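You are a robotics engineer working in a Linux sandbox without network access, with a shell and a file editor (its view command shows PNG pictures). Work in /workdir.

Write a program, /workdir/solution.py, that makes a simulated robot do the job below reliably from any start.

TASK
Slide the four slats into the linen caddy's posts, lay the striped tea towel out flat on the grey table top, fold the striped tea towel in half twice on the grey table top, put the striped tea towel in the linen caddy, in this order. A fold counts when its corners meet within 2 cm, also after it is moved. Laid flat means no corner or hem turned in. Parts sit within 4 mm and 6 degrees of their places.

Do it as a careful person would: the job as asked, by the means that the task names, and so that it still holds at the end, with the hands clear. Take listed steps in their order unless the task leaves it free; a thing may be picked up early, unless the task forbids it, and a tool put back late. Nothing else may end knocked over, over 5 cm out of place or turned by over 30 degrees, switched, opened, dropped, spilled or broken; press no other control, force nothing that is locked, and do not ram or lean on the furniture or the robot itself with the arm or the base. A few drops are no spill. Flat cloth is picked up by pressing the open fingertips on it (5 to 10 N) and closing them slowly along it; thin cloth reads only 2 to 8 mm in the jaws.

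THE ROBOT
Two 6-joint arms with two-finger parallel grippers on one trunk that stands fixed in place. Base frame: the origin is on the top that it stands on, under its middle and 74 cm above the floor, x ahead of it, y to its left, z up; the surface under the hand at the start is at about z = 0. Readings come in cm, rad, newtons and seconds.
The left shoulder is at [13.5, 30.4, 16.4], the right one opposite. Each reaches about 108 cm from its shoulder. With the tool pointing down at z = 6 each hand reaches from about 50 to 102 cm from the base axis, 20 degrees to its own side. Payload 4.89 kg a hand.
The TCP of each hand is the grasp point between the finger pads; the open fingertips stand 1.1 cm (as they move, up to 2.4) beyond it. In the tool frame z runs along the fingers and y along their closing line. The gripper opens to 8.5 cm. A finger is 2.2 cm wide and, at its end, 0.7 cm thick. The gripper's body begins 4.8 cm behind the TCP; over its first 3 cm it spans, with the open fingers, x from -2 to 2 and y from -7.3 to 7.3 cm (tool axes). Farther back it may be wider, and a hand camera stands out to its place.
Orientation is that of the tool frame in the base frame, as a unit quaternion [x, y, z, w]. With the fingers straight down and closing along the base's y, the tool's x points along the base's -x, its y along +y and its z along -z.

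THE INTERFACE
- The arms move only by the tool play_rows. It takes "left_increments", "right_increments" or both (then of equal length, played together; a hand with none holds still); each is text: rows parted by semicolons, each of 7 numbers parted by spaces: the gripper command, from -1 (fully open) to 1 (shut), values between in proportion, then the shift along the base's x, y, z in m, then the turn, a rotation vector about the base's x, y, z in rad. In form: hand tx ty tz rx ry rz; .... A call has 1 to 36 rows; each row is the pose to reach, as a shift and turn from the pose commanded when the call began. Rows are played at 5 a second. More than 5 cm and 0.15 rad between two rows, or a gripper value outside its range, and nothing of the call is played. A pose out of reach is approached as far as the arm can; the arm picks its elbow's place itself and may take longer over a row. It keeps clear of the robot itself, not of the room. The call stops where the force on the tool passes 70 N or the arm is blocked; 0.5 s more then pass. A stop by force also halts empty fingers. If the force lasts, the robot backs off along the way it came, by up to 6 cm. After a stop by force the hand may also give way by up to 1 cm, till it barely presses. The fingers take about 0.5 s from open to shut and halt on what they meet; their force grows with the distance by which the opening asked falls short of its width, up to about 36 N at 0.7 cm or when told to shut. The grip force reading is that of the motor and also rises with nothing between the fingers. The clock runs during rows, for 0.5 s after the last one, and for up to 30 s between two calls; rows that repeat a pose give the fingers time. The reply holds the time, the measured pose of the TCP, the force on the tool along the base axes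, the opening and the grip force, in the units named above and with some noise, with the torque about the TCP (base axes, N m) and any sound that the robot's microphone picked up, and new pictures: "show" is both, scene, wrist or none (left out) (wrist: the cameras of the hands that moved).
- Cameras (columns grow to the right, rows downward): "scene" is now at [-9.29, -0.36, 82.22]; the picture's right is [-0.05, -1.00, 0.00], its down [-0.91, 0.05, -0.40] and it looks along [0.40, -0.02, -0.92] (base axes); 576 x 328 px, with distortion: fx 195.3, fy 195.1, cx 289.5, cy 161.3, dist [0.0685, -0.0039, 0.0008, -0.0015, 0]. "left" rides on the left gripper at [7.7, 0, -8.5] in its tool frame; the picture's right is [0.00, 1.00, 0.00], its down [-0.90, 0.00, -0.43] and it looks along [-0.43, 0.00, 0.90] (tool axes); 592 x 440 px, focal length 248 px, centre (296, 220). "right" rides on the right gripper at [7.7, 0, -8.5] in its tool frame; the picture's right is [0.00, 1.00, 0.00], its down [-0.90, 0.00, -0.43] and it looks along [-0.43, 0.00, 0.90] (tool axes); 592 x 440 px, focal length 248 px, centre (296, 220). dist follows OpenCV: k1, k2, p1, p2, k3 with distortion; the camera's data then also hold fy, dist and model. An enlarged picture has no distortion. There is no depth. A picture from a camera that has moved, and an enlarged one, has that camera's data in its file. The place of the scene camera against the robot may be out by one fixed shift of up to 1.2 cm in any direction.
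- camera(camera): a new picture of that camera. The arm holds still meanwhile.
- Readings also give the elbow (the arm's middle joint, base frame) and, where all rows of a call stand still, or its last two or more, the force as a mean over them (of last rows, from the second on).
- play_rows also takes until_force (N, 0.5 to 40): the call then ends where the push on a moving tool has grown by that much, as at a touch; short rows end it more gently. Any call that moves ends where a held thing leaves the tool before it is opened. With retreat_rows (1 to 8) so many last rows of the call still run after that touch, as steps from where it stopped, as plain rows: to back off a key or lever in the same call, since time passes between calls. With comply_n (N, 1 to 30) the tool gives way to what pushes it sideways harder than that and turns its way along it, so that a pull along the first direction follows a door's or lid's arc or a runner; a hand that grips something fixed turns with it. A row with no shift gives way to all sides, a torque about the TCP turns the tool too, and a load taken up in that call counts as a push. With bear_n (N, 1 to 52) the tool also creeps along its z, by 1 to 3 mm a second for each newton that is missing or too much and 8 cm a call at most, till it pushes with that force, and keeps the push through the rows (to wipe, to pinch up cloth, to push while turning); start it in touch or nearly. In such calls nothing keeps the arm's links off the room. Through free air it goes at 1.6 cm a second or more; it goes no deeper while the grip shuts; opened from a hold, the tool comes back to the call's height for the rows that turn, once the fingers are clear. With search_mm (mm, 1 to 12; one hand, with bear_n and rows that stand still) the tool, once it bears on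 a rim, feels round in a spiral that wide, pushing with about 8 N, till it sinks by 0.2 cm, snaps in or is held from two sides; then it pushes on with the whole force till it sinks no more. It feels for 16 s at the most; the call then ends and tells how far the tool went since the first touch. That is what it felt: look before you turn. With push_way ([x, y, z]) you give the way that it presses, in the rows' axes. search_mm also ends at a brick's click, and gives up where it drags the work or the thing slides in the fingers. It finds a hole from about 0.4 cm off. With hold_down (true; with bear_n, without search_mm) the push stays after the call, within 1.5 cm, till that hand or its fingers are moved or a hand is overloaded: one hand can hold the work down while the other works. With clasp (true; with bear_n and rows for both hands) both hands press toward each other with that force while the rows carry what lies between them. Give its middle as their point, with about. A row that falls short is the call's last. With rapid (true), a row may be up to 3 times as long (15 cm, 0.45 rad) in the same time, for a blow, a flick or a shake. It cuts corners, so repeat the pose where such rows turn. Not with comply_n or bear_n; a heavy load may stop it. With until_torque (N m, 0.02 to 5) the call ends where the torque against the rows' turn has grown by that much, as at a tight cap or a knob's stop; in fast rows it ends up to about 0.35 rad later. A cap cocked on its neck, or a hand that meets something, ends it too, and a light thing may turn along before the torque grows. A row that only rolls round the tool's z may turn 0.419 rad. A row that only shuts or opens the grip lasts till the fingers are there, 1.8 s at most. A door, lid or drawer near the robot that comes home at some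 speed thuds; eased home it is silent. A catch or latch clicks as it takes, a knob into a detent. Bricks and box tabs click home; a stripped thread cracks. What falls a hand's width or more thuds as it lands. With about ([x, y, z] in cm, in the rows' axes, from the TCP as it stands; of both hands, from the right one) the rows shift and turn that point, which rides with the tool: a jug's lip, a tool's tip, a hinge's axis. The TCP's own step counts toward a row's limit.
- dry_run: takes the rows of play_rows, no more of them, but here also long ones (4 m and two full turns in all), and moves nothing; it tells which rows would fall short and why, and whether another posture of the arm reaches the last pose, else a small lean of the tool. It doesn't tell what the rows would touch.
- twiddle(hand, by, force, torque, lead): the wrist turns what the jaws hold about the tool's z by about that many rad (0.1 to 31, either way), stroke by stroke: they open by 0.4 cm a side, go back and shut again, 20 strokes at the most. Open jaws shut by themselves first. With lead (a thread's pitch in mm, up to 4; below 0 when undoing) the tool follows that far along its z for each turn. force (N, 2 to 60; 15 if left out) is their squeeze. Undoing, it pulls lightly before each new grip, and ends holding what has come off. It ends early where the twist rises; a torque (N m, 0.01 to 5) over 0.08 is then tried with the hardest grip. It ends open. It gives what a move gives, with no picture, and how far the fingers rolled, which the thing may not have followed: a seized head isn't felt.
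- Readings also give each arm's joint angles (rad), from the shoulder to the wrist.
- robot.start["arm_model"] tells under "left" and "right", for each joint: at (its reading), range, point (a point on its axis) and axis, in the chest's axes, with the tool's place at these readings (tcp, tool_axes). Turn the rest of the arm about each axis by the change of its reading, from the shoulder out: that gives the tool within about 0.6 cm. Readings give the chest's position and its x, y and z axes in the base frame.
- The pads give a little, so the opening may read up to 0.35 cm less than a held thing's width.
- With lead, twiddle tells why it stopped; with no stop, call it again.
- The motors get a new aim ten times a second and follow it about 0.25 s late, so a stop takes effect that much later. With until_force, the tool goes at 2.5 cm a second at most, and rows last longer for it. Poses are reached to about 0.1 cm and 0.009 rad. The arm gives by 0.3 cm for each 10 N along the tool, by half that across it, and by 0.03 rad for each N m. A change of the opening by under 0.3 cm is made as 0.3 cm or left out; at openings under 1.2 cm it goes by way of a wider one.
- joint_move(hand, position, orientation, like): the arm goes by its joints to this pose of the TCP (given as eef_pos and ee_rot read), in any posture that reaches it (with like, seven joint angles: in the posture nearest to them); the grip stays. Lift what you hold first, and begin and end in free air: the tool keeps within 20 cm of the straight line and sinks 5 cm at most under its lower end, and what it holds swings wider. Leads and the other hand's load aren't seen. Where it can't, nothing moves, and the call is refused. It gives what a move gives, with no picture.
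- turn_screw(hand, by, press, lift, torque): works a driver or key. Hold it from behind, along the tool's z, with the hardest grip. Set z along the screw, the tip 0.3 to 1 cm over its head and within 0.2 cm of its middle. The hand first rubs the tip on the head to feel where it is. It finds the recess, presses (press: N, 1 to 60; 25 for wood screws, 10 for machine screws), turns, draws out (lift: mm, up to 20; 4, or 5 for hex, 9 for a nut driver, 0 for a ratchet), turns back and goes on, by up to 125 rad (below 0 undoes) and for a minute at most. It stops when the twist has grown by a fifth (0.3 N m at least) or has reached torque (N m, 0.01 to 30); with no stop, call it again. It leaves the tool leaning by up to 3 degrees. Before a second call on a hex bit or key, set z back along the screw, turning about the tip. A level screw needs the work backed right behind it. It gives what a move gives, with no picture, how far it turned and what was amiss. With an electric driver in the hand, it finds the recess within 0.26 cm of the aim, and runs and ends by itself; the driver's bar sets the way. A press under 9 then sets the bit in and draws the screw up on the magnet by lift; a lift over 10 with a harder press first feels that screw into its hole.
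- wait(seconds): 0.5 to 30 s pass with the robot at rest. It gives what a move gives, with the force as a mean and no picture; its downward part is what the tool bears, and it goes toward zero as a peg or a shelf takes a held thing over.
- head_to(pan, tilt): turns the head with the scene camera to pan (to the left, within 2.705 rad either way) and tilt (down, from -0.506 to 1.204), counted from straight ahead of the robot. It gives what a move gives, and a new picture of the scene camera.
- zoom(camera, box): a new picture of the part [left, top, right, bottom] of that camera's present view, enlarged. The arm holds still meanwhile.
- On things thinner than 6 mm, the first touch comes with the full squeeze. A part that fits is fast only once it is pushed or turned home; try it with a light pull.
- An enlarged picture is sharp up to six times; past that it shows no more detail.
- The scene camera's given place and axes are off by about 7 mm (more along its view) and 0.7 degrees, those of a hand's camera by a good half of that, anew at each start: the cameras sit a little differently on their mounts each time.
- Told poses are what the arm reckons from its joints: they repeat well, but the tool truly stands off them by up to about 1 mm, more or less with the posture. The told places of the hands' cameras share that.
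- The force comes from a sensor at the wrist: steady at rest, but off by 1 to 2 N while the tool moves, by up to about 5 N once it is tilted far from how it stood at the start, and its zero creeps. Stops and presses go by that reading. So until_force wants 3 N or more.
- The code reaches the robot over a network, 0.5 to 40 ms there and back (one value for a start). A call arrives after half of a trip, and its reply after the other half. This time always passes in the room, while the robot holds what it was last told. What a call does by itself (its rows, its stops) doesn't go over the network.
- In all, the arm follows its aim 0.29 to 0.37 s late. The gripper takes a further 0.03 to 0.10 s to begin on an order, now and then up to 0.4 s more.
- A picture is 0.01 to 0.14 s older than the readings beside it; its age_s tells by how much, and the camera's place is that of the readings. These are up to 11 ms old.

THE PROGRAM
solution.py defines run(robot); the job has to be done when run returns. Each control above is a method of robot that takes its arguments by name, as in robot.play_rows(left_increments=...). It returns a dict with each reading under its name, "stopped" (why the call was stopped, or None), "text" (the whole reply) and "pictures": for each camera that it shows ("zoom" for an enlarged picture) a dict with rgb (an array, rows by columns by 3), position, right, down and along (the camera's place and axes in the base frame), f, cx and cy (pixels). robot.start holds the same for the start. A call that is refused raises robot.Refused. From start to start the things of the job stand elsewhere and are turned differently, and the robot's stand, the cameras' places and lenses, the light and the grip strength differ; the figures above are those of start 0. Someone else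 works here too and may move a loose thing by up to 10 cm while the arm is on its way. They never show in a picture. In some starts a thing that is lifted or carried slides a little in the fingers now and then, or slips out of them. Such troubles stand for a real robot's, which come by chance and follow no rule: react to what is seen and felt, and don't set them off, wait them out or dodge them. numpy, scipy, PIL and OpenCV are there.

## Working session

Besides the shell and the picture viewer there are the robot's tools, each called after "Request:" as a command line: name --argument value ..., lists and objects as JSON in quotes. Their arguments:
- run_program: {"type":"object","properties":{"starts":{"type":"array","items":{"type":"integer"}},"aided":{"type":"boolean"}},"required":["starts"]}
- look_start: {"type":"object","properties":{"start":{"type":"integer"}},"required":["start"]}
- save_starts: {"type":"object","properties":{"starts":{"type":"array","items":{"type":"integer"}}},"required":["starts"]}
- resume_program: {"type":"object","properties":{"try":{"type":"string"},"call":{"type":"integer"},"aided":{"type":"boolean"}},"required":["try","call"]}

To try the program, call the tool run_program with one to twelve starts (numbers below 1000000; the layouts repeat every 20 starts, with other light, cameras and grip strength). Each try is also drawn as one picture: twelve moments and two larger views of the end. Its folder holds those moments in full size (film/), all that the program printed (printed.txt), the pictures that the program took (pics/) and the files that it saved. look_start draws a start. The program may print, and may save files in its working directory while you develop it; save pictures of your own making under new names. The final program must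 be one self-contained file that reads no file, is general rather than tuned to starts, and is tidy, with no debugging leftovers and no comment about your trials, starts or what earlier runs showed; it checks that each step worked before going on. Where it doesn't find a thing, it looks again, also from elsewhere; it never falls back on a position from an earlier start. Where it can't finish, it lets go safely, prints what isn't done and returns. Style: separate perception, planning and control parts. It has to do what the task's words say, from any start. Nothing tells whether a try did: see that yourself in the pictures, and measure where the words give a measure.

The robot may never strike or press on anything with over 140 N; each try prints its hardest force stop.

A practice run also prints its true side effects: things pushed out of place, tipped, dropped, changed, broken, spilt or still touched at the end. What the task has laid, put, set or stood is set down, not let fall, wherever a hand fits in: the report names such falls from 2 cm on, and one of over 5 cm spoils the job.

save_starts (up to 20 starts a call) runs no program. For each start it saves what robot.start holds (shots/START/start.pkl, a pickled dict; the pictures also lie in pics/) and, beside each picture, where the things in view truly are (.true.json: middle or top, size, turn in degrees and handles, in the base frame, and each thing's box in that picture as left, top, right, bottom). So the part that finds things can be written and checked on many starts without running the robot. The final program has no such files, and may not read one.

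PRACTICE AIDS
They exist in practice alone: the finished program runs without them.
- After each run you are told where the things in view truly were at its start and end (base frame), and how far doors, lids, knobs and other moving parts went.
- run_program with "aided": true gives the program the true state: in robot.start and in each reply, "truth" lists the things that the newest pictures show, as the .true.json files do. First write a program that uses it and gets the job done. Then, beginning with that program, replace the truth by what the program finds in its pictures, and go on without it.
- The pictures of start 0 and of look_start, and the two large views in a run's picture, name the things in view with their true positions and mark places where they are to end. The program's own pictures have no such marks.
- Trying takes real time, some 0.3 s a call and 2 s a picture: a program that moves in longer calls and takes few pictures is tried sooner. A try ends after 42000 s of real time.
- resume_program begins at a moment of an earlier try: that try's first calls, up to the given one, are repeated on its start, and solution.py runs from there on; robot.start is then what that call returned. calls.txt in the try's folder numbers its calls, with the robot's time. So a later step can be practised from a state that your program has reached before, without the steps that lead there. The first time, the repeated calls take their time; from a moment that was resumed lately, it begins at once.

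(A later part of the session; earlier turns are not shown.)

View /workdir/v/a.png

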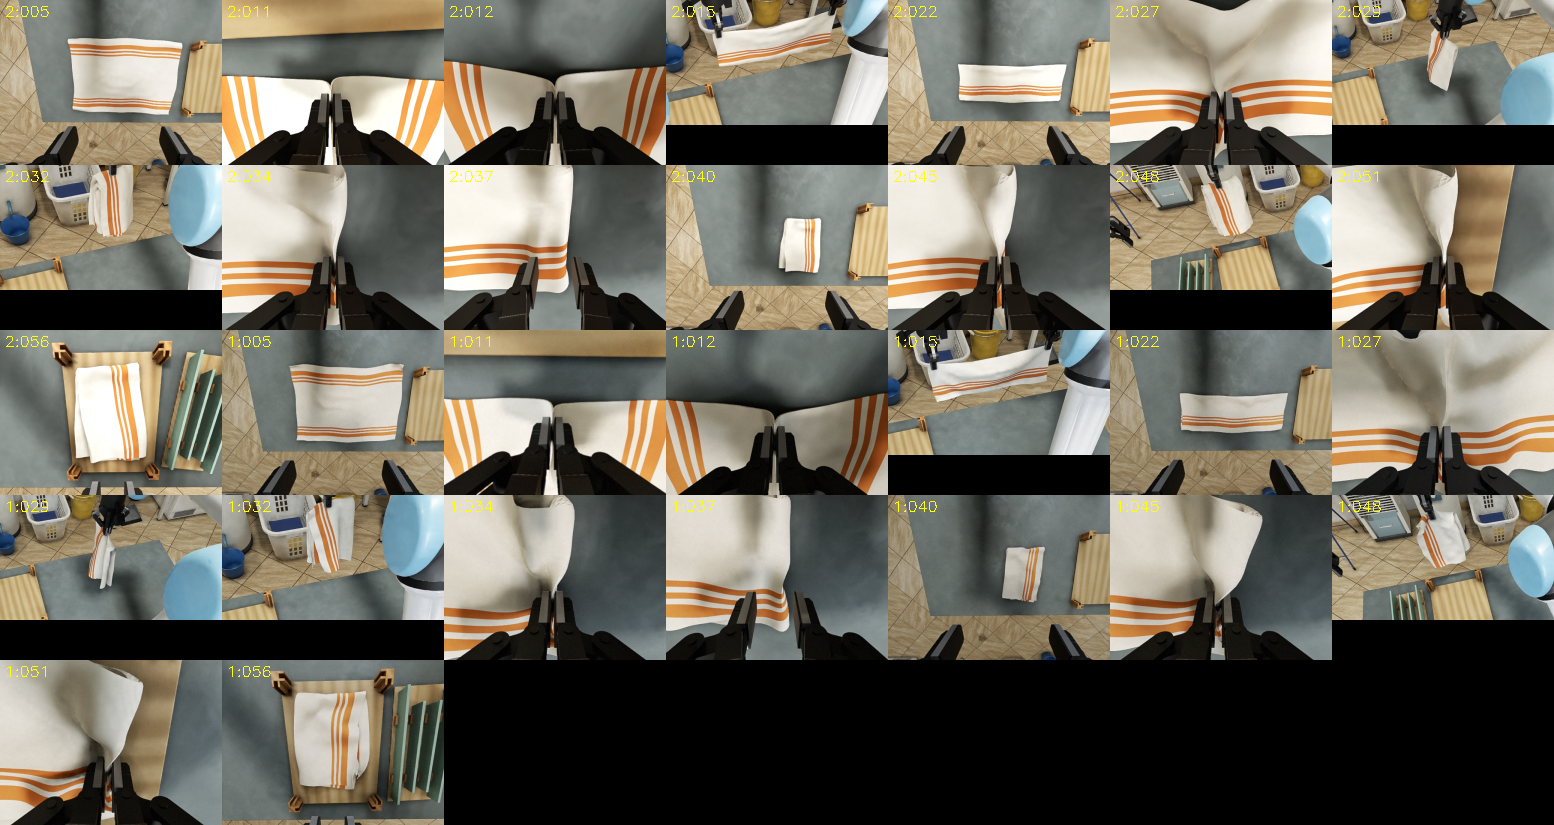

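```bash
cd /workdir; ls; ls src dev; wc -l src/*; cat build.sh; cat dev/harness.py
```

```text
__pycache__
build.sh
dev
pics
runs
shots
solution.py
src
start0
v
dev:
base0.py
base10.py
base6.py
base7.py
base8.py
base9.py
e1.py
e2.py
e3.py
e4.py
e5.py
e6.py
e7.py
harness.py
lg.sh
lib.py
looks.py
lp.sh
mont.py
peeks.py
sh.sh
t1.py
t10.py
t11.py
t2.py
t3.py
t4.py
t5.py
t6.py
t7.py
t8.py
t9.py
x1.py
x2.py
x3.py
x4.py
x5.py
x6.py
x7.py
x8.py

src:
00_head.py
10_geometry.py
20_view.py
30_rigid.py
40_cloth.py
50_poses.py
52_slat_plans.py
54_towel_plans.py
60_control.py
70_survey.py
72_slats.py
74_towel.py
   53 src/00_head.py
  107 src/10_geometry.py
   63 src/20_view.py
  307 src/30_rigid.py
  177 src/40_cloth.py
   92 src/50_poses.py
   81 src/52_slat_plans.py
  110 src/54_towel_plans.py
  122 src/60_control.py
  137 src/70_survey.py
  171 src/72_slats.py
  216 src/74_towel.py
 1636 total
#!/bin/bash
# usage: build.sh [experiment]   (no argument: the final program)
cd /workdir
if [ -z "$1" ]; then cat src/*.py > solution.py; else cat src/*.py dev/harness.py dev/$1.py > solution.py; fi
python3 -m py_compile solution.py && wc -l solution.py


# ---------------- development harness ----------------
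import pickle, time, sys, traceback, os
np.set_printoptions(precision=2, suppress=True, linewidth=200)
_LOG = open('log.txt', 'w', buffering=1)
def log(*a): print(*a, file=_LOG)
class Spy:
    def __init__(s, robot):
        s._r = robot; s.start = robot.start; s.Refused = robot.Refused; s.n = 0; s.last = robot.start; s.truth = robot.start.get('truth')
    def __getattr__(s, name):
        f = getattr(s._r, name)
        def call(**kw):
            who = '/'.join(fr.name for fr in traceback.extract_stack()[:-1] if fr.filename == traceback.extract_stack()[-1].filename and fr.name not in ('run', 'follow', 'traced', '<listcomp>', '<dictcomp>', '<genexpr>', '<lambda>'))[-48:]
            try: r = f(**kw)
            except Exception as e:
                log('REFUSED', who, name, repr(e)[:300]); raise
            s.n += 1
            if 'clock' in r:
                s.last = r
                hs = [h for h in HANDS if h + '_increments' in kw] or (HANDS if name != 'dry_run' else [])
                log('#%d t=%.1f %s' % (s.n, r['clock'], who), *['| %s %s y%.1f F%s T%s op%s' % (h[0], r[h + '_eef_pos'], np.degrees(wrap(Pose(0, Rotation.from_quat(r[h + '_ee_rot'])).yaw + np.pi)), r[h + '_wrist_force'], r[h + '_wrist_torque'], r[h + '_opening']) for h in hs], ('STOP ' + r['stopped'][:90]) if r['stopped'] else '')
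                extra = [l for l in r['text'].split('\n') if not l.startswith(('clock', 'left_', 'right_', 'chest', 'head', 'stopped', 'left joints', 'right joints'))]
                if extra: log('  NOTE', *extra)
            for cam, pic in (r.get('pictures') or {}).items():
                s.truth = r.get('truth')
                pickle.dump(dict(pic=pic, cam=kw.get('camera'), who=who, truth=s.truth, last={k: v for k, v in s.last.items() if k not in ('pictures', 'text', 'truth')}), open('snap_%03d.pkl' % s.n, 'wb'))
                log('#%d PIC %s %s' % (s.n, kw.get('camera'), who), *[(t['own_corners'], t['lies_open'], t['top_z']) for t in s.truth or [] if 'own_corners' in t and SHOW_TOWEL])
            return r
        return call
SHOW_TOWEL = False
def brief(x):
    if isinstance(x, Pose): return 'P(%s y%.2f)' % (x.place.round(2), np.degrees(x.yaw))
    if isinstance(x, Body): return 'B' + brief(x.pose) + str(np.degrees(x.pose.turn.as_euler('ZYX'))[1:].round(1))
    if isinstance(x, Fit): return 'Fit(%s a=%.2f n=%d)' % (brief(x.body), x.agreement, sum(m.expected for m in x.matches))
    if isinstance(x, dict): return '{' + ', '.join('%s: %s' % (k, brief(v)) for k, v in x.items()) + '}'
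    if isinstance(x, (list, tuple)): return '[' + ', '.join(brief(v) for v in x[:8]) + ']'
    if isinstance(x, np.ndarray): return str(x.round(2).tolist()) if x.size <= 16 else 'arr%s' % (x.shape,)
    if isinstance(x, (float, np.floating)): return '%.3f' % x
    if x is None or isinstance(x, (str, int, bool, np.bool_)): return str(x)
    if hasattr(x, '__dataclass_fields__') and not isinstance(x, (View, EdgeMatches, Grid)): return type(x).__name__ + '(' + ', '.join(brief(getattr(x, k)) for k in x.__dataclass_fields__) + ')'
    return type(x).__name__
def trace(owner, *names):
    for name in names:
        f = globals().get(name) if owner is None else getattr(owner, name, None)
        if f is None: continue
        def make(f, name):
            def traced(*a, **k):
                t = time.process_time()
                try: r = f(*a, **k)
                except Setback as e:
                    log('  !', name, 'SETBACK', e); raise
                log('  >', name, brief(r)[:600], '(%.1fs)' % (time.process_time() - t)); return r
            return traced
        if owner is None: globals()[name] = make(f, name)
        else: setattr(owner, name, make(f, name))
def prepared(robot):
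    spy = Spy(robot)
    if set(spy.start.get('pictures') or {}) != {'scene', 'left', 'right'} or 'left_eef_pos' not in spy.start:
        st = dict(spy.wait(seconds=0.5)); st['pictures'] = {c: spy.camera(camera=c)['pictures'][c] for c in ('left', 'right', 'scene')}; st['truth'] = spy.truth; spy.start = st
    return spy
def seed():
    import re
    return int(re.findall(r'start(\d+)', os.getcwd())[-1])
```

```bash
cd /workdir; cat src/00_head.py src/10_geometry.py src/20_view.py
```

```text
"""Build the linen caddy, then spread, fold and stow the tea towel.

Lengths are in cm and angles in rad, in the robot's base frame, unless a name says otherwise.
The file has five parts: geometry, perception, planning, control and the job itself.
"""
import itertools
from collections import Counter
from dataclasses import dataclass, replace

import cv2
import numpy as np
from scipy import ndimage
from scipy.optimize import least_squares
from scipy.spatial.transform import Rotation

LEFT, RIGHT = "left", "right"
HANDS = (LEFT, RIGHT)
OTHER = {LEFT: RIGHT, RIGHT: LEFT}
UP = np.array([0.0, 0.0, 1.0])

# The arms.
SIDE = {LEFT: 1.0, RIGHT: -1.0}
ARM_BASE = {LEFT: np.array([6.0, 42.0]), RIGHT: np.array([6.0, -42.0])}
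ARM_LENGTH = 80.0
WRIST_OFFSET = 13.5
WRIST_RANGE = 2.9
REACH = (28.0, 86.0)

# The gripper and its camera, in the tool frame.
FINGERS_DOWN = Rotation.from_quat([0.0, 1.0, 0.0, 0.0])
FULL_OPENING = 8.5
FINGERTIP = 2.45
FINGER_HALF_WIDTH = 1.1
CAMERA_PLACE = np.array([7.7, 0.0, -8.5])
CAMERA_AXES = np.array([[0.0, 1.0, 0.0], [-0.9028, 0.0, -0.43], [-0.43, 0.0, 0.9028]])
CLEAR_SIGHT = np.array([-0.15, 0.0, 0.9887])

# The caddy (x along its long side) and its slats.
CADDY_HALF = np.array([14.75, 11.75])
CADDY_FLOOR = 0.8
POST_TOP = 6.4
POST_PLACE = np.array([13.97, 10.97])
POST_HALF = 0.78
SLOT_HALF = 0.37
SLOT_DEPTH = 1.0
LONG_SLAT, SHORT_SLAT = 25.9, 19.9
SLAT_HEIGHT = 5.0
SLAT_THICKNESS = 0.6
SLAT_TOP = CADDY_FLOOR + SLAT_HEIGHT
EDGE_RADIUS = 0.03

# The towel; its stripes run along the long hems.
TOWEL_LONG, TOWEL_SHORT = 45.0, 30.0


# ======================================================================================
# Geometry
# ======================================================================================

def unit(vector):
    vector = np.asarray(vector, float)
    return vector / np.maximum(np.linalg.norm(vector, axis=-1, keepdims=True), 1e-9)


def distance(a, b):
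    return float(np.linalg.norm(np.subtract(a, b)))


def heading(vector):
    return float(np.arctan2(vector[1], vector[0]))


def direction(angle):
    return np.array([np.cos(angle), np.sin(angle)])


def left_of(vector):
    return np.array([-vector[1], vector[0]])


def at_height(xy, z=0.0):
    return np.array([xy[0], xy[1], z], float)


def wrap(angle, period=2 * np.pi):
    return (angle + period / 2) % period - period / 2


def spin(angle):
    return Rotation.from_rotvec(angle * UP)


def main_axis(points):
    return np.linalg.eigh(np.cov(points.T))[1][:, -1]


def block(middle, half, top):
    """The eight corners of an upright block that stands on the table."""
    signs = itertools.product((-1, 1), (-1, 1), (0, 1))
    return np.array([[middle[0] + a * half[0], middle[1] + b * half[1], c * top] for a, b, c in signs])


@dataclass(frozen=True)
class Pose:
    place: np.ndarray
    turn: Rotation

    @property
    def yaw(self):
        return heading(self.turn.apply([1.0, 0.0, 0.0]))

    def outward(self, points):
        """From this frame to the base frame."""
        return self.turn.apply(points) + self.place

    def inward(self, points):
        """From the base frame to this frame."""
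        return self.turn.inv().apply(np.asarray(points) - self.place)

    def shifted(self, shift):
        return Pose(self.place + shift, self.turn)

    def nudged(self, change):
        """Moved by a shift and a rotation vector, both in its own axes."""
        return Pose(self.outward(change[:3]), self.turn * Rotation.from_rotvec(change[3:]))

    def near(self, other, length, angle):
        return distance(self.place, other.place) < length and (self.turn * other.turn.inv()).magnitude() < angle

    def inverse(self):
        return Pose(self.inward(np.zeros(3)), self.turn.inv())

    def __mul__(self, other):
        return Pose(self.outward(other.place), self.turn * other.turn)


@dataclass(frozen=True)
class Grid:
    """A map of the table from above: rows run along x and columns along y."""
    low: tuple
    high: tuple
    cell: float

    @property
    def shape(self):
        return tuple(int(round((b - a) / self.cell)) for a, b in zip(self.low, self.high))

    def places(self, cells):
        return np.add(self.low, np.asarray(cells, float) * self.cell)

    def cells(self, places):
        return (np.asarray(places, float)[..., :2] - self.low) / self.cell

    def points(self, z):
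        flat = self.places(np.moveaxis(np.indices(self.shape), 0, -1))
        return np.dstack([flat, np.full(self.shape, z)])

    def sample(self, image, places):
        cells = np.moveaxis(self.cells(places), -1, 0)
        return ndimage.map_coordinates(image.astype(np.float32), cells, order=1)


# ======================================================================================
# Perception: pictures
# ======================================================================================

@dataclass(frozen=True)
class View:
    """A picture without distortion; the camera's x is its right, y its down, z its view."""
    rgb: np.ndarray
    camera: Pose
    focal: float
    centre: np.ndarray

    @staticmethod
    def of(picture):
        axes = np.array([picture["right"], picture["down"], picture["along"]], float)
        camera = Pose(np.array(picture["position"], float), Rotation.from_matrix(axes.T))
        centre = np.array([picture["cx"], picture["cy"]], float) - 0.5
        return View(np.asarray(picture["rgb"]), camera, float(picture["f"]), centre)

    @property
    def size(self):
        return np.array(self.rgb.shape[1::-1])

    def remounted(self, correction):
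        return replace(self, camera=self.camera.nudged(correction))

    def pixels(self, points):
        points = np.asarray(points, float)
        local = self.camera.inward(points.reshape(-1, 3)).reshape(points.shape)
        return self.centre + self.focal * local[..., :2] / np.maximum(local[..., 2:], 0.1)

    def shows(self, pixels, margin=0):
        return np.all((pixels >= margin) & (pixels <= self.size - 1 - margin), axis=-1)

    def colours(self, pixels):
        return cv2.remap(self.rgb.astype(np.float32), pixels.astype(np.float32), None,
                         cv2.INTER_LINEAR, borderMode=cv2.BORDER_REPLICATE)

    def from_above(self, grid, z):
        """The picture laid on a level plane, and the cells that it covers."""
        pixels = self.pixels(grid.points(z))
        return self.colours(pixels), self.shows(pixels)


LIGHTNESS, WARMTH, GREENNESS = range(3)


def tones(rgb):
    """Lightness, warmth (red over blue) and greenness, on a logarithmic scale."""
    red, green, blue = np.moveaxis(np.log(rgb + 12.0), -1, 0)
    return np.stack([(red + green + blue) / 3, red - blue, green - (0.7 * red + 0.3 * blue)], -1)


def tones_against_table(rgb, seen=None):
    """Tones of a picture, counted from those of the table, which is its commonest greyish colour."""
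    tone = tones(cv2.GaussianBlur(rgb.astype(np.float32), (0, 0), 0.7))
    samples = tone.reshape(-1, 3) if seen is None else tone[seen]
    counts, bins = np.histogram(samples[:, WARMTH], np.arange(-0.4, 0.25, 0.02))
    warmth = bins[np.argmax(ndimage.uniform_filter1d(counts, 3))] + 0.01
    table = samples[np.abs(samples[:, WARMTH] - warmth) < 0.06]
    return tone - np.median(table if len(table) else samples, axis=0)
```

```bash
cd /workdir; cat src/40_cloth.py src/50_poses.py
```

```text
# ======================================================================================
# Perception: the table and the towel
# ======================================================================================

TOWEL_MAP = Grid((16.0, -84.0), (82.0, 30.0), 0.15)
OUTLINE_STEP = 0.25
CLOTH_TOP = 0.25


@dataclass(frozen=True)
class Room:
    """The free part of the table: its far edge, its right edge and the caddy on its left."""
    far: float
    right: float
    caddy: Body

    @property
    def left(self):
        return float(self.caddy.corners()[:, 1].min())


def find_room(view, caddy):
    """Follow the table forward and to the right from under the camera until its grey ends."""
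    rgb, seen = view.from_above(TOWEL_MAP, 0.0)
    off_table = ~seen | (tones_against_table(rgb, seen)[..., WARMTH] > 0.2)
    row, column = TOWEL_MAP.cells(view.camera.place).astype(int)
    band = int(18.0 / TOWEL_MAP.cell)
    shares = off_table[row:, column - band:column + band].mean(axis=1), off_table[row - band:row + band, column::-1].mean(axis=0)
    far, right = (np.argmax(np.r_[share, 1.0] > 0.5) * TOWEL_MAP.cell for share in shares)
    return Room(view.camera.place[0] + far, view.camera.place[1] - right, caddy)


def disc(radius):
    size = 2 * int(round(radius / TOWEL_MAP.cell)) + 1
    return cv2.getStructuringElement(cv2.MORPH_ELLIPSE, (size, size))


def grown(mask, radius):
    change = cv2.dilate if radius > 0 else cv2.erode
    return change(mask.astype(np.uint8), disc(abs(radius))).astype(bool)


def parts_touching(mask, seeds):
    labels = ndimage.label(mask)[0]
    return mask & np.isin(labels, labels[seeds])


def hidden_by(points, view, z):
    """The cells at this height that lie behind the hull of these points."""
    eye = view.camera.place
    shadow = eye + (points - eye) * (eye[2] - z) / (eye[2] - points[:, 2:])
    cells = cv2.convexHull(np.round(TOWEL_MAP.cells(shadow)[:, ::-1]).astype(np.int32))
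    return cv2.fillConvexPoly(np.zeros(TOWEL_MAP.shape, np.uint8), cells, 1).astype(bool)


def towel_cells(rgb, clear):
    """The cells of the towel and of its stripes. Shadows and sheen are soft, the towel's edge is sharp."""
    tone = tones_against_table(rgb, clear)
    stripes = clear & (tone[..., WARMTH] > 0.45) & (tone[..., LIGHTNESS] > -0.9)
    if stripes.sum() * TOWEL_MAP.cell ** 2 < 1.0:
        return None
    red = np.log(cv2.GaussianBlur(rgb[..., 0], (0, 0), 0.8) + 12.0)
    white = np.percentile(red[grown(stripes, 1.0) & clear], 80)
    grey = np.median(np.r_[red[clear & (red < white - 0.25)], white - 0.25])
    slope = np.hypot(*np.gradient(red)) / TOWEL_MAP.cell
    plain = grown(clear & (slope < 0.2) & (red < (grey + white) / 2), -0.45) & ~grown(stripes, 2.0)
    markers = np.zeros(TOWEL_MAP.shape, np.int32)
    markers[parts_touching(plain, grown(~clear, 1.0))] = 1
    markers[stripes | (clear & (red > white - 0.15 * (white - grey)))] = 2
    levels = np.where(clear, np.clip(120 * (red - white) + 230, 30, 255), 0).astype(np.uint8)
    basin = clear & (cv2.watershed(np.dstack([levels] * 3), markers) != 1)
    nearest = ndimage.distance_transform_edt(grown(basin | ~clear, 0.45), return_distances=False, return_indices=True)
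    cells = grown(grown(basin & (red > red[tuple(nearest)] + 0.15) | stripes, 0.3), -0.3)
    return ndimage.binary_fill_holes(cells), stripes


@dataclass(frozen=True)
class Corner:
    """A point of the outline, with the ways from it along the hem and along the short edge.

    The score tells how well the stripes and the angle there suit a true corner of the towel, the
    freedom how much bare table lies beside its two edges.
    """
    place: np.ndarray
    hem: np.ndarray
    edge: np.ndarray
    score: float
    freedom: float

    @property
    def is_true(self):
        return self.score > 0.7

    @property
    def inward(self):
        return unit(self.hem + self.edge)


class Towel:
    """The towel as it lies: its cells on the map, its outline and the corners of that."""

    def __init__(self, cells, stripes):
        self.cells, self.stripes = cells, stripes
        self.area = cells.sum() * TOWEL_MAP.cell ** 2
        contour = max(cv2.findContours(cells.astype(np.uint8), cv2.RETR_EXTERNAL, cv2.CHAIN_APPROX_NONE)[0], key=len)
        points = ndimage.gaussian_filter1d(TOWEL_MAP.places(contour[:, 0, ::-1]), 1.0, axis=0, mode="wrap")
        run = np.r_[0.0, np.cumsum(np.linalg.norm(np.diff(points, axis=0), axis=1))]
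        self.outline = np.column_stack([np.interp(np.arange(0, run[-1], OUTLINE_STEP), run, part) for part in points.T])
        self.middle = self.outline.mean(axis=0)
        self.corners = [self.corner_at(index) for index in self.bends()]

    @staticmethod
    def seen_in(view, room):
        """The towel on the free part of the table, if it is there."""
        rgb, seen = view.from_above(TOWEL_MAP, CLOTH_TOP)
        x, y, _ = np.moveaxis(TOWEL_MAP.points(0.0), -1, 0)
        free = (x < room.far) & (y > room.right) & ~hidden_by(room.caddy.corners(), view, CLOTH_TOP)
        found = towel_cells(rgb, ndimage.binary_erosion(seen & free & (y < room.caddy.pose.place[1]), disc(0.45)))
        if found is None:
            return None
        cells, stripes = found
        labels, count = ndimage.label(cells)
        largest = np.argmax(ndimage.sum_labels(grown(stripes, 4.0), labels, range(1, count + 1))) + 1
        return Towel(labels == largest, stripes) if (labels == largest).sum() * TOWEL_MAP.cell ** 2 > 20.0 else None

    def bends(self):
        """Where the outline turns sharply outward."""
        span = int(2.0 / OUTLINE_STEP)
        before = unit(self.outline - np.roll(self.outline, span, axis=0))
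        after = unit(np.roll(self.outline, -span, axis=0) - self.outline)
        turn = np.arctan2(before[:, 0] * after[:, 1] - before[:, 1] * after[:, 0], (before * after).sum(axis=1))
        turn *= np.sign(turn.sum())
        return np.flatnonzero((turn > 0.55) & (turn == ndimage.maximum_filter1d(turn, 2 * span + 1, mode="wrap")))

    def corner_at(self, index):
        place = self.outline[index]
        steps = np.arange(int(0.5 / OUTLINE_STEP), int(3.5 / OUTLINE_STEP))
        arms = [self.outline.take(index + side * steps, axis=0, mode="wrap") for side in (-1, 1)]
        ways = [unit(arm[len(arm) // 2:].mean(axis=0) - arm[:len(arm) // 2].mean(axis=0)) for arm in arms]
        crookedness = sum(np.std(arm @ left_of(way)) for arm, way in zip(arms, ways))
        shape = np.clip(1.1 - (ways[0] @ ways[1]) ** 2 - crookedness, 0.0, 1.1)
        beside = [place + run * way - other for way, other in (ways, ways[::-1]) for run in np.arange(0.0, 8.0, 0.25)]
        freedom = 1.0 - TOWEL_MAP.sample(self.cells, beside).mean()
        return max((Corner(place, hem, edge, shape * self.stripe_match(place, hem, edge), freedom)
                    for hem, edge in (ways, ways[::-1])), key=lambda corner: corner.score)

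    def stripe_match(self, place, hem, edge):
        """The share of lines across the hem on which a white band is followed by the wide stripe."""
        depths = np.arange(0.4, 4.6, 0.15)
        lines = place + np.arange(0.7, 4.0, 0.5)[:, None, None] * hem + depths[:, None] * edge
        orange = TOWEL_MAP.sample(self.stripes, lines) > 0.5
        first = depths[orange.argmax(axis=1)]
        return float(np.mean((1.3 < first) & (first < 3.2) & (orange.sum(axis=1) >= 5)))

    def oblong(self):
        """The outline's outermost points: near left, far left, far right and near right."""
        angle = wrap(np.radians(cv2.minAreaRect(self.outline.astype(np.float32))[2]), np.pi / 2)
        diagonals = [direction(angle + 3 * np.pi / 4 - k * np.pi / 2) for k in range(4)]
        return np.array([self.outline[np.argmax(self.outline @ way)] + 0.15 * way for way in diagonals])

    def size(self):
        """The lengths of the oblong's left, far, right and near side."""
        corners = self.oblong()
        return np.linalg.norm(np.roll(corners, -1, axis=0) - corners, axis=1)

    def unevenness(self):
        """How far the outline strays from the oblong's sides."""
        corners = self.oblong().astype(np.float32)
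        return max(abs(cv2.pointPolygonTest(corners, tuple(point), True)) for point in self.outline)

    def lies_flat(self):
        true_corners = [corner.place for corner in self.corners if corner.is_true]
        return (all(any(distance(place, corner) < 1.0 for place in true_corners) for corner in self.oblong())
                and np.abs(self.size() - [TOWEL_SHORT, TOWEL_LONG] * 2).max() < 1.8
                and self.area > 0.95 * TOWEL_LONG * TOWEL_SHORT and self.unevenness() < 1.5)


# ======================================================================================
# Planning: poses and paths of the hands
# ======================================================================================

def hand_pose(place, yaw, pitch=0.0):
    """Fingers down, the camera looking toward yaw; a positive pitch makes it look more steeply."""
    return Pose(np.array(place, float), spin(yaw) * Rotation.from_rotvec([0.0, pitch, 0.0]) * FINGERS_DOWN)


def viewpoint(target, yaw, pitch, stand_off):
    """The pose from which a hand's camera sees the target beside the fingers."""
    turn = hand_pose(target, yaw, pitch).turn
    return Pose(target - turn.apply(stand_off * CLEAR_SIGHT + CAMERA_PLACE), turn)


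def tip_reach(width):
    """How far the fingertips stand beyond the TCP at this opening."""
    return FINGERTIP - 0.0243 * max(width - 1.07, 0.0) ** 2


def finger_skin(width):
    """Points on the fingers, in the tool frame; they get thicker toward the gripper's body."""
    heights = np.linspace(0.0, 7.0, 15)
    thickness = np.interp(heights, [2.0, 3.7, 5.0], [0.8, 1.5, 3.1])
    return np.array([[x * FINGER_HALF_WIDTH, side * (width / 2 + part * thick), tip_reach(width) - height]
                     for height, thick in zip(heights, thickness)
                     for x, side, part in itertools.product((-1, 0, 1), (-1, 1), np.linspace(0, 1, 6))])


def arm_heading(hand, place):
    offset = np.asarray(place)[:2] - ARM_BASE[hand]
    return heading(offset) + SIDE[hand] * np.arcsin(min(WRIST_OFFSET / np.linalg.norm(offset), 1.0))


def wrist_angle(hand, place, yaw):
    return wrap(yaw - arm_heading(hand, place))


def easier_yaw(hand, place, yaw):
    """Of the two yaws with the same closing line, the one that twists the wrist less."""
    return yaw if abs(wrist_angle(hand, place, yaw)) <= np.pi / 2 else wrap(yaw + np.pi)


def within_reach(hand, place):
    return REACH[0] < distance(np.asarray(place)[:2], ARM_BASE[hand]) < REACH[1]


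def reach_to_spare(hand, place):
    """How much farther out a hand could go at this height, with its fingers down."""
    stretched = np.sqrt(max(ARM_LENGTH ** 2 - (place[2] + 7.0) ** 2, 0.0)) + 10.0
    return np.hypot(stretched, WRIST_OFFSET) - distance(place[:2], ARM_BASE[hand])


def yaw_and_lean(hand, pose):
    """A hand's turn as a yaw inside the wrist's range and a lean."""
    turn = pose.turn * FINGERS_DOWN.inv()
    yaw = 2 * np.arctan2(*turn.as_quat()[2:])
    yaw = arm_heading(hand, pose.place) + wrist_angle(hand, pose.place, yaw)
    return np.r_[yaw, (spin(-yaw) * turn).as_rotvec()]


def eased(rows):
    """Fractions of a way that speed up and slow down, and never step farther than 1 / rows."""
    ramp = np.array([0.2, 0.5, 0.8] if rows > 3 else [0.5] if rows > 1 else [])
    steps = np.r_[ramp, np.ones(max(int(np.ceil(rows - 2 * ramp.sum())), 1)), ramp[::-1]]
    return np.cumsum(steps) / steps.sum()


def straight_paths(starts, goals, step):
    """Paths on which the hands arrive together, going at most so many cm in a row."""
    turns = {hand: (yaw_and_lean(hand, starts[hand]), yaw_and_lean(hand, goals[hand])) for hand in goals}
    rows = max(max(distance(starts[hand].place, goals[hand].place), 32 * distance(*turns[hand])) for hand in goals)
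    paths = {hand: [] for hand in goals}
    for part, (hand, (first, last)) in itertools.product(eased(rows / step), turns.items()):
        yaw, *lean = first + part * (last - first)
        place = starts[hand].place + part * (goals[hand].place - starts[hand].place)
        paths[hand].append(Pose(place, spin(yaw) * Rotation.from_rotvec(lean) * FINGERS_DOWN))
    return paths


def paths_through(starts, stages, step):
    paths = {hand: [] for hand in stages[0]}
    for before, stage in zip([starts, *stages], stages):
        for hand, path in straight_paths(before, stage, step).items():
            paths[hand] += path
    return paths


def raised(pose, height):
    return pose.shifted(max(height - pose.place[2], 0.0) * UP)
```

```bash
cd /workdir; cat src/54_towel_plans.py src/60_control.py
```

```text
# ======================================================================================
# Planning: the towel
# ======================================================================================

PINCH_OPENING = 3.6
PINCH_DEPTH = 1.2
PINCH_ASIDE = 1.3
HANDS_APART = 17.0
CADDY_BERTH = 4.0
HEM_SPAN = TOWEL_LONG - 2 * PINCH_ASIDE
FOLD_FLAP = 3.7


def tip_pose(place, height, yaw):
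    """Fingers down, with their tips so high over this place."""
    return hand_pose(at_height(place, height + FINGERTIP), yaw)


def hand_yaw(pose):
    return wrap(pose.yaw + np.pi)


def edge_pinch(corner, along, inward, aside=PINCH_ASIDE):
    """A pinch near a corner whose jaws close across the edge that runs this way."""
    across = left_of(along) * np.sign(left_of(along) @ inward)
    return tip_pose(corner + aside * along + PINCH_DEPTH * across, 0.0, heading(along))


def corner_pinch(hand, corner):
    """A true corner is taken by its hem; any other is squeezed from both sides."""
    if corner.is_true:
        pose = edge_pinch(corner.place, corner.hem, corner.edge)
    else:
        pose = tip_pose(corner.place + 2.0 * corner.inward, 0.0, heading(corner.inward))
    twist = wrist_angle(hand, pose.place, hand_yaw(pose))
    return Pose(pose.place, spin(np.clip(twist, 0.1 - WRIST_RANGE, WRIST_RANGE - 0.1) - twist) * pose.turn)


def can_pinch(hand, corner, room):
    pose = corner_pinch(hand, corner)
    fingers = pose.outward(finger_skin(PINCH_OPENING))
    return (within_reach(hand, pose.place) and pose.place[0] < room.far - 0.5 and pose.place[1] > room.right + 0.5
            and min(wall.gap(fingers) for wall in [room.caddy, *slots(room.caddy)]) > 0.2)


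def leads_to(corner, place):
    """Whether this is a true corner whose hem may well end at that place."""
    way = place[:2] - corner.place
    return corner.is_true and corner.hem @ unit(way) > 0.8 and -7.0 < np.linalg.norm(way) - TOWEL_LONG < 1.5


def hem_ends(towel, room):
    """The two corners of a hem that lies open, one for each hand, if there are such."""
    pairs = [{LEFT: left, RIGHT: right} for left, right in itertools.permutations(towel.corners, 2)
             if left.place[1] > right.place[1] and leads_to(left, right.place) and leads_to(right, left.place)
             and can_pinch(LEFT, left, room) and can_pinch(RIGHT, right, room)]
    return max(pairs, key=lambda pair: pair[LEFT].score + pair[RIGHT].score, default=None)


def first_hold(towel, room):
    """The hand and the corner by which a crumpled towel is taken up."""
    choices = [(hand, corner) for hand in HANDS for corner in towel.corners if can_pinch(hand, corner, room)]
    return max(choices, key=lambda choice: (choice[0] == RIGHT, choice[1].score + choice[1].freedom), default=None)


def next_hold(towel, room, hand, held):
    """The corner for the free hand: the other end of the held hem, or else the farthest one."""
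    choices = [corner for corner in towel.corners
               if SIDE[hand] * (corner.place[1] - held[1]) > HANDS_APART and can_pinch(hand, corner, room)]
    return max(choices, default=None,
               key=lambda corner: (leads_to(corner, held), distance(corner.place, held[:2]) + 8.0 * corner.is_true))


def spread_middle(room):
    """Where the flat towel is to lie: beside the caddy, as far out as the table and the left arm allow."""
    y = room.left - CADDY_BERTH - TOWEL_LONG / 2
    reach = ARM_BASE[LEFT][0] + np.sqrt(max(REACH[1] ** 2 - (y + FOLD_FLAP - ARM_BASE[LEFT][1]) ** 2, 0.0))
    return np.array([min(room.far - 1.0, max(reach + PINCH_ASIDE, 61.0)) - TOWEL_SHORT / 2, y])


def held_apart(middle, spacing, height, turn=0.0):
    """The two hands side by side, their cameras looking at each other."""
    return {hand: tip_pose(middle + SIDE[hand] * spacing / 2 * direction(turn + np.pi / 2), height,
                           turn - SIDE[hand] * np.pi / 2) for hand in HANDS}


def sweeping_paths(starts, goals, bend, step):
    """Paths that change height early (bend over 1) or late (below 1), as cloth is laid down or taken up."""
    paths = straight_paths(starts, goals, step)
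    for hand, path in paths.items():
        low, high = sorted((starts[hand].place[2], goals[hand].place[2]))
        parts = np.clip([(pose.place[2] - low) / (high - low) for pose in path], 0.0, 1.0)
        paths[hand] = [pose.shifted((part ** bend - part) * (high - low) * UP) for pose, part in zip(path, parts)]
    return paths


def edge_pinches(ends, middle, asides=None):
    """Pinches at the two ends of one of the towel's sides."""
    along = unit(ends[RIGHT] - ends[LEFT])
    return {hand: edge_pinch(ends[hand], SIDE[hand] * along, middle - ends[hand], (asides or {}).get(hand, PINCH_ASIDE))
            for hand in HANDS}


def fold_releases(targets, way, height, flap):
    """Where the hands let go, so that the corners in them fall on the targets."""
    along = unit(targets[RIGHT] - targets[LEFT])
    return {hand: tip_pose(targets[hand] + SIDE[hand] * PINCH_ASIDE * along - flap * way, height,
                           heading(SIDE[hand] * along)) for hand in HANDS}


# ======================================================================================
# Control
# ======================================================================================

MOST_ROWS = 36
CLEAR_HEIGHT = 13.0


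class Setback(Exception):
    """A step has not worked; the message says what is amiss."""


class Arms:
    """Moves the two hands and keeps track of what they were last told."""

    def __init__(self, robot):
        self.robot = robot
        self.reading = robot.start
        self.aims = {hand: self.pose(hand) for hand in HANDS}
        self.widths = {hand: min(self.opening(hand), FULL_OPENING) for hand in HANDS}

    def pose(self, hand):
        return Pose(np.array(self.reading[f"{hand}_eef_pos"]), Rotation.from_quat(self.reading[f"{hand}_ee_rot"]))

    def force(self, hand):
        return np.array(self.reading[f"{hand}_wrist_force"])

    def torque(self, hand):
        return np.array(self.reading[f"{hand}_wrist_torque"])

    def opening(self, hand):
        return float(self.reading[f"{hand}_opening"])

    def row(self, hand, pose, width):
        aim = self.aims[hand]
        numbers = [1 - 2 * width / FULL_OPENING, *(pose.place - aim.place) / 100,
                   *(pose.turn * aim.turn.inv()).as_rotvec()]
        return " ".join(f"{number:.5f}" for number in numbers)

    def follow(self, paths, widths=None, **options):
        """Play paths of equal length, with an opening for each row; returns why they stopped, if so."""
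        count = len(next(iter(paths.values())))
        widths = {hand: [self.widths[hand]] * count for hand in paths} | (widths or {})
        for first in range(0, count, MOST_ROWS):
            rows = range(first, min(first + MOST_ROWS, count))
            texts = {f"{hand}_increments": "; ".join(self.row(hand, path[k], widths[hand][k]) for k in rows)
                     for hand, path in paths.items()}
            self.reading = self.robot.play_rows(**texts, **options)
            stopped = self.reading["stopped"] or ("out of reach" in self.reading["text"] and "a pose is out of reach")
            for hand, path in paths.items():
                self.aims[hand] = self.pose(hand) if stopped else path[rows[-1]]
                self.widths[hand] = widths[hand][rows[-1]]
            if stopped:
                return stopped
        return None

    def move(self, *stages, step=4.5, width=None):
        """Go straight to each set of poses in turn."""
        paths = paths_through(self.aims, stages, step)
        widths = None if width is None else {hand: [width] * len(path) for hand, path in paths.items()}
        stopped = self.follow(paths, widths)
        if stopped:
            raise Setback(stopped)

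    def travel(self, goals, height=CLEAR_HEIGHT, **options):
        """Go to these poses by a way that keeps above this height."""
        over = {hand: raised(goal, height) for hand, goal in goals.items()}
        stages = [over, goals] if any(goal.place[2] < height - 0.5 for goal in goals.values()) else [goals]
        if any(self.aims[hand].place[2] < height - 0.5 for hand in goals):
            stages.insert(0, {hand: raised(self.aims[hand], height) for hand in goals})
        self.move(*stages, **options)

    def trim(self, hand, goal):
        """Take out what is left between a hand and its goal."""
        for _ in range(3):
            pose = self.pose(hand)
            if distance(pose.place[:2], goal.place[:2]) < 0.03 and (pose.turn * goal.turn.inv()).magnitude() < 0.003:
                break
            self.aims[hand] = pose
            self.move({hand: goal})

    def shift(self, hands, shift, step=4.5):
        self.move({hand: self.aims[hand].shifted(shift) for hand in hands}, step=step)

    def grip(self, hands, width):
        self.follow({hand: [self.aims[hand]] for hand in hands}, {hand: [width] for hand in hands})

    def rest(self, seconds=0.5):
        self.reading = self.robot.wait(seconds=seconds)

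    def push(self, hand, shift, force, step=0.3):
        """Go slowly until the push has grown by this force; tells whether it did."""
        start = self.aims[hand]
        parts = np.linspace(0, 1, int(np.ceil(np.linalg.norm(shift) / step)) + 1)[1:]
        stopped = self.follow({hand: [start.shifted(part * np.asarray(shift)) for part in parts]}, until_force=force)
        if stopped:
            self.aims[hand] = start.shifted(unit(shift) * ((self.pose(hand).place - start.place) @ unit(shift)))
        return bool(stopped)


class Cameras:
    """Takes enlarged pictures, corrected for how each hand camera truly sits on its mount."""

    def __init__(self, robot, arms):
        self.robot = robot
        self.arms = arms
        self.whole = {name: View.of(picture) for name, picture in robot.start["pictures"].items()}
        self.corrections = {name: np.zeros(6) for name in self.whole}

    def look(self, name, points):
        """A picture of the part of the camera's view that holds these points."""
        whole = self.whole[name]
        if name in HANDS:
            mount = Pose(CAMERA_PLACE, Rotation.from_matrix(CAMERA_AXES.T))
            whole = replace(whole, camera=self.arms.pose(name) * mount)
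        pixels = whole.pixels(points)
        low = np.clip(pixels.min(axis=0) - 8, 0, whole.size - 100)
        high = np.clip(pixels.max(axis=0) + 8, low + 60, whole.size)
        reply = self.robot.zoom(camera=name, box=[int(edge) for edge in (*low, *high)])
        return View.of(reply["pictures"]["zoom"]).remounted(self.corrections[name])
```

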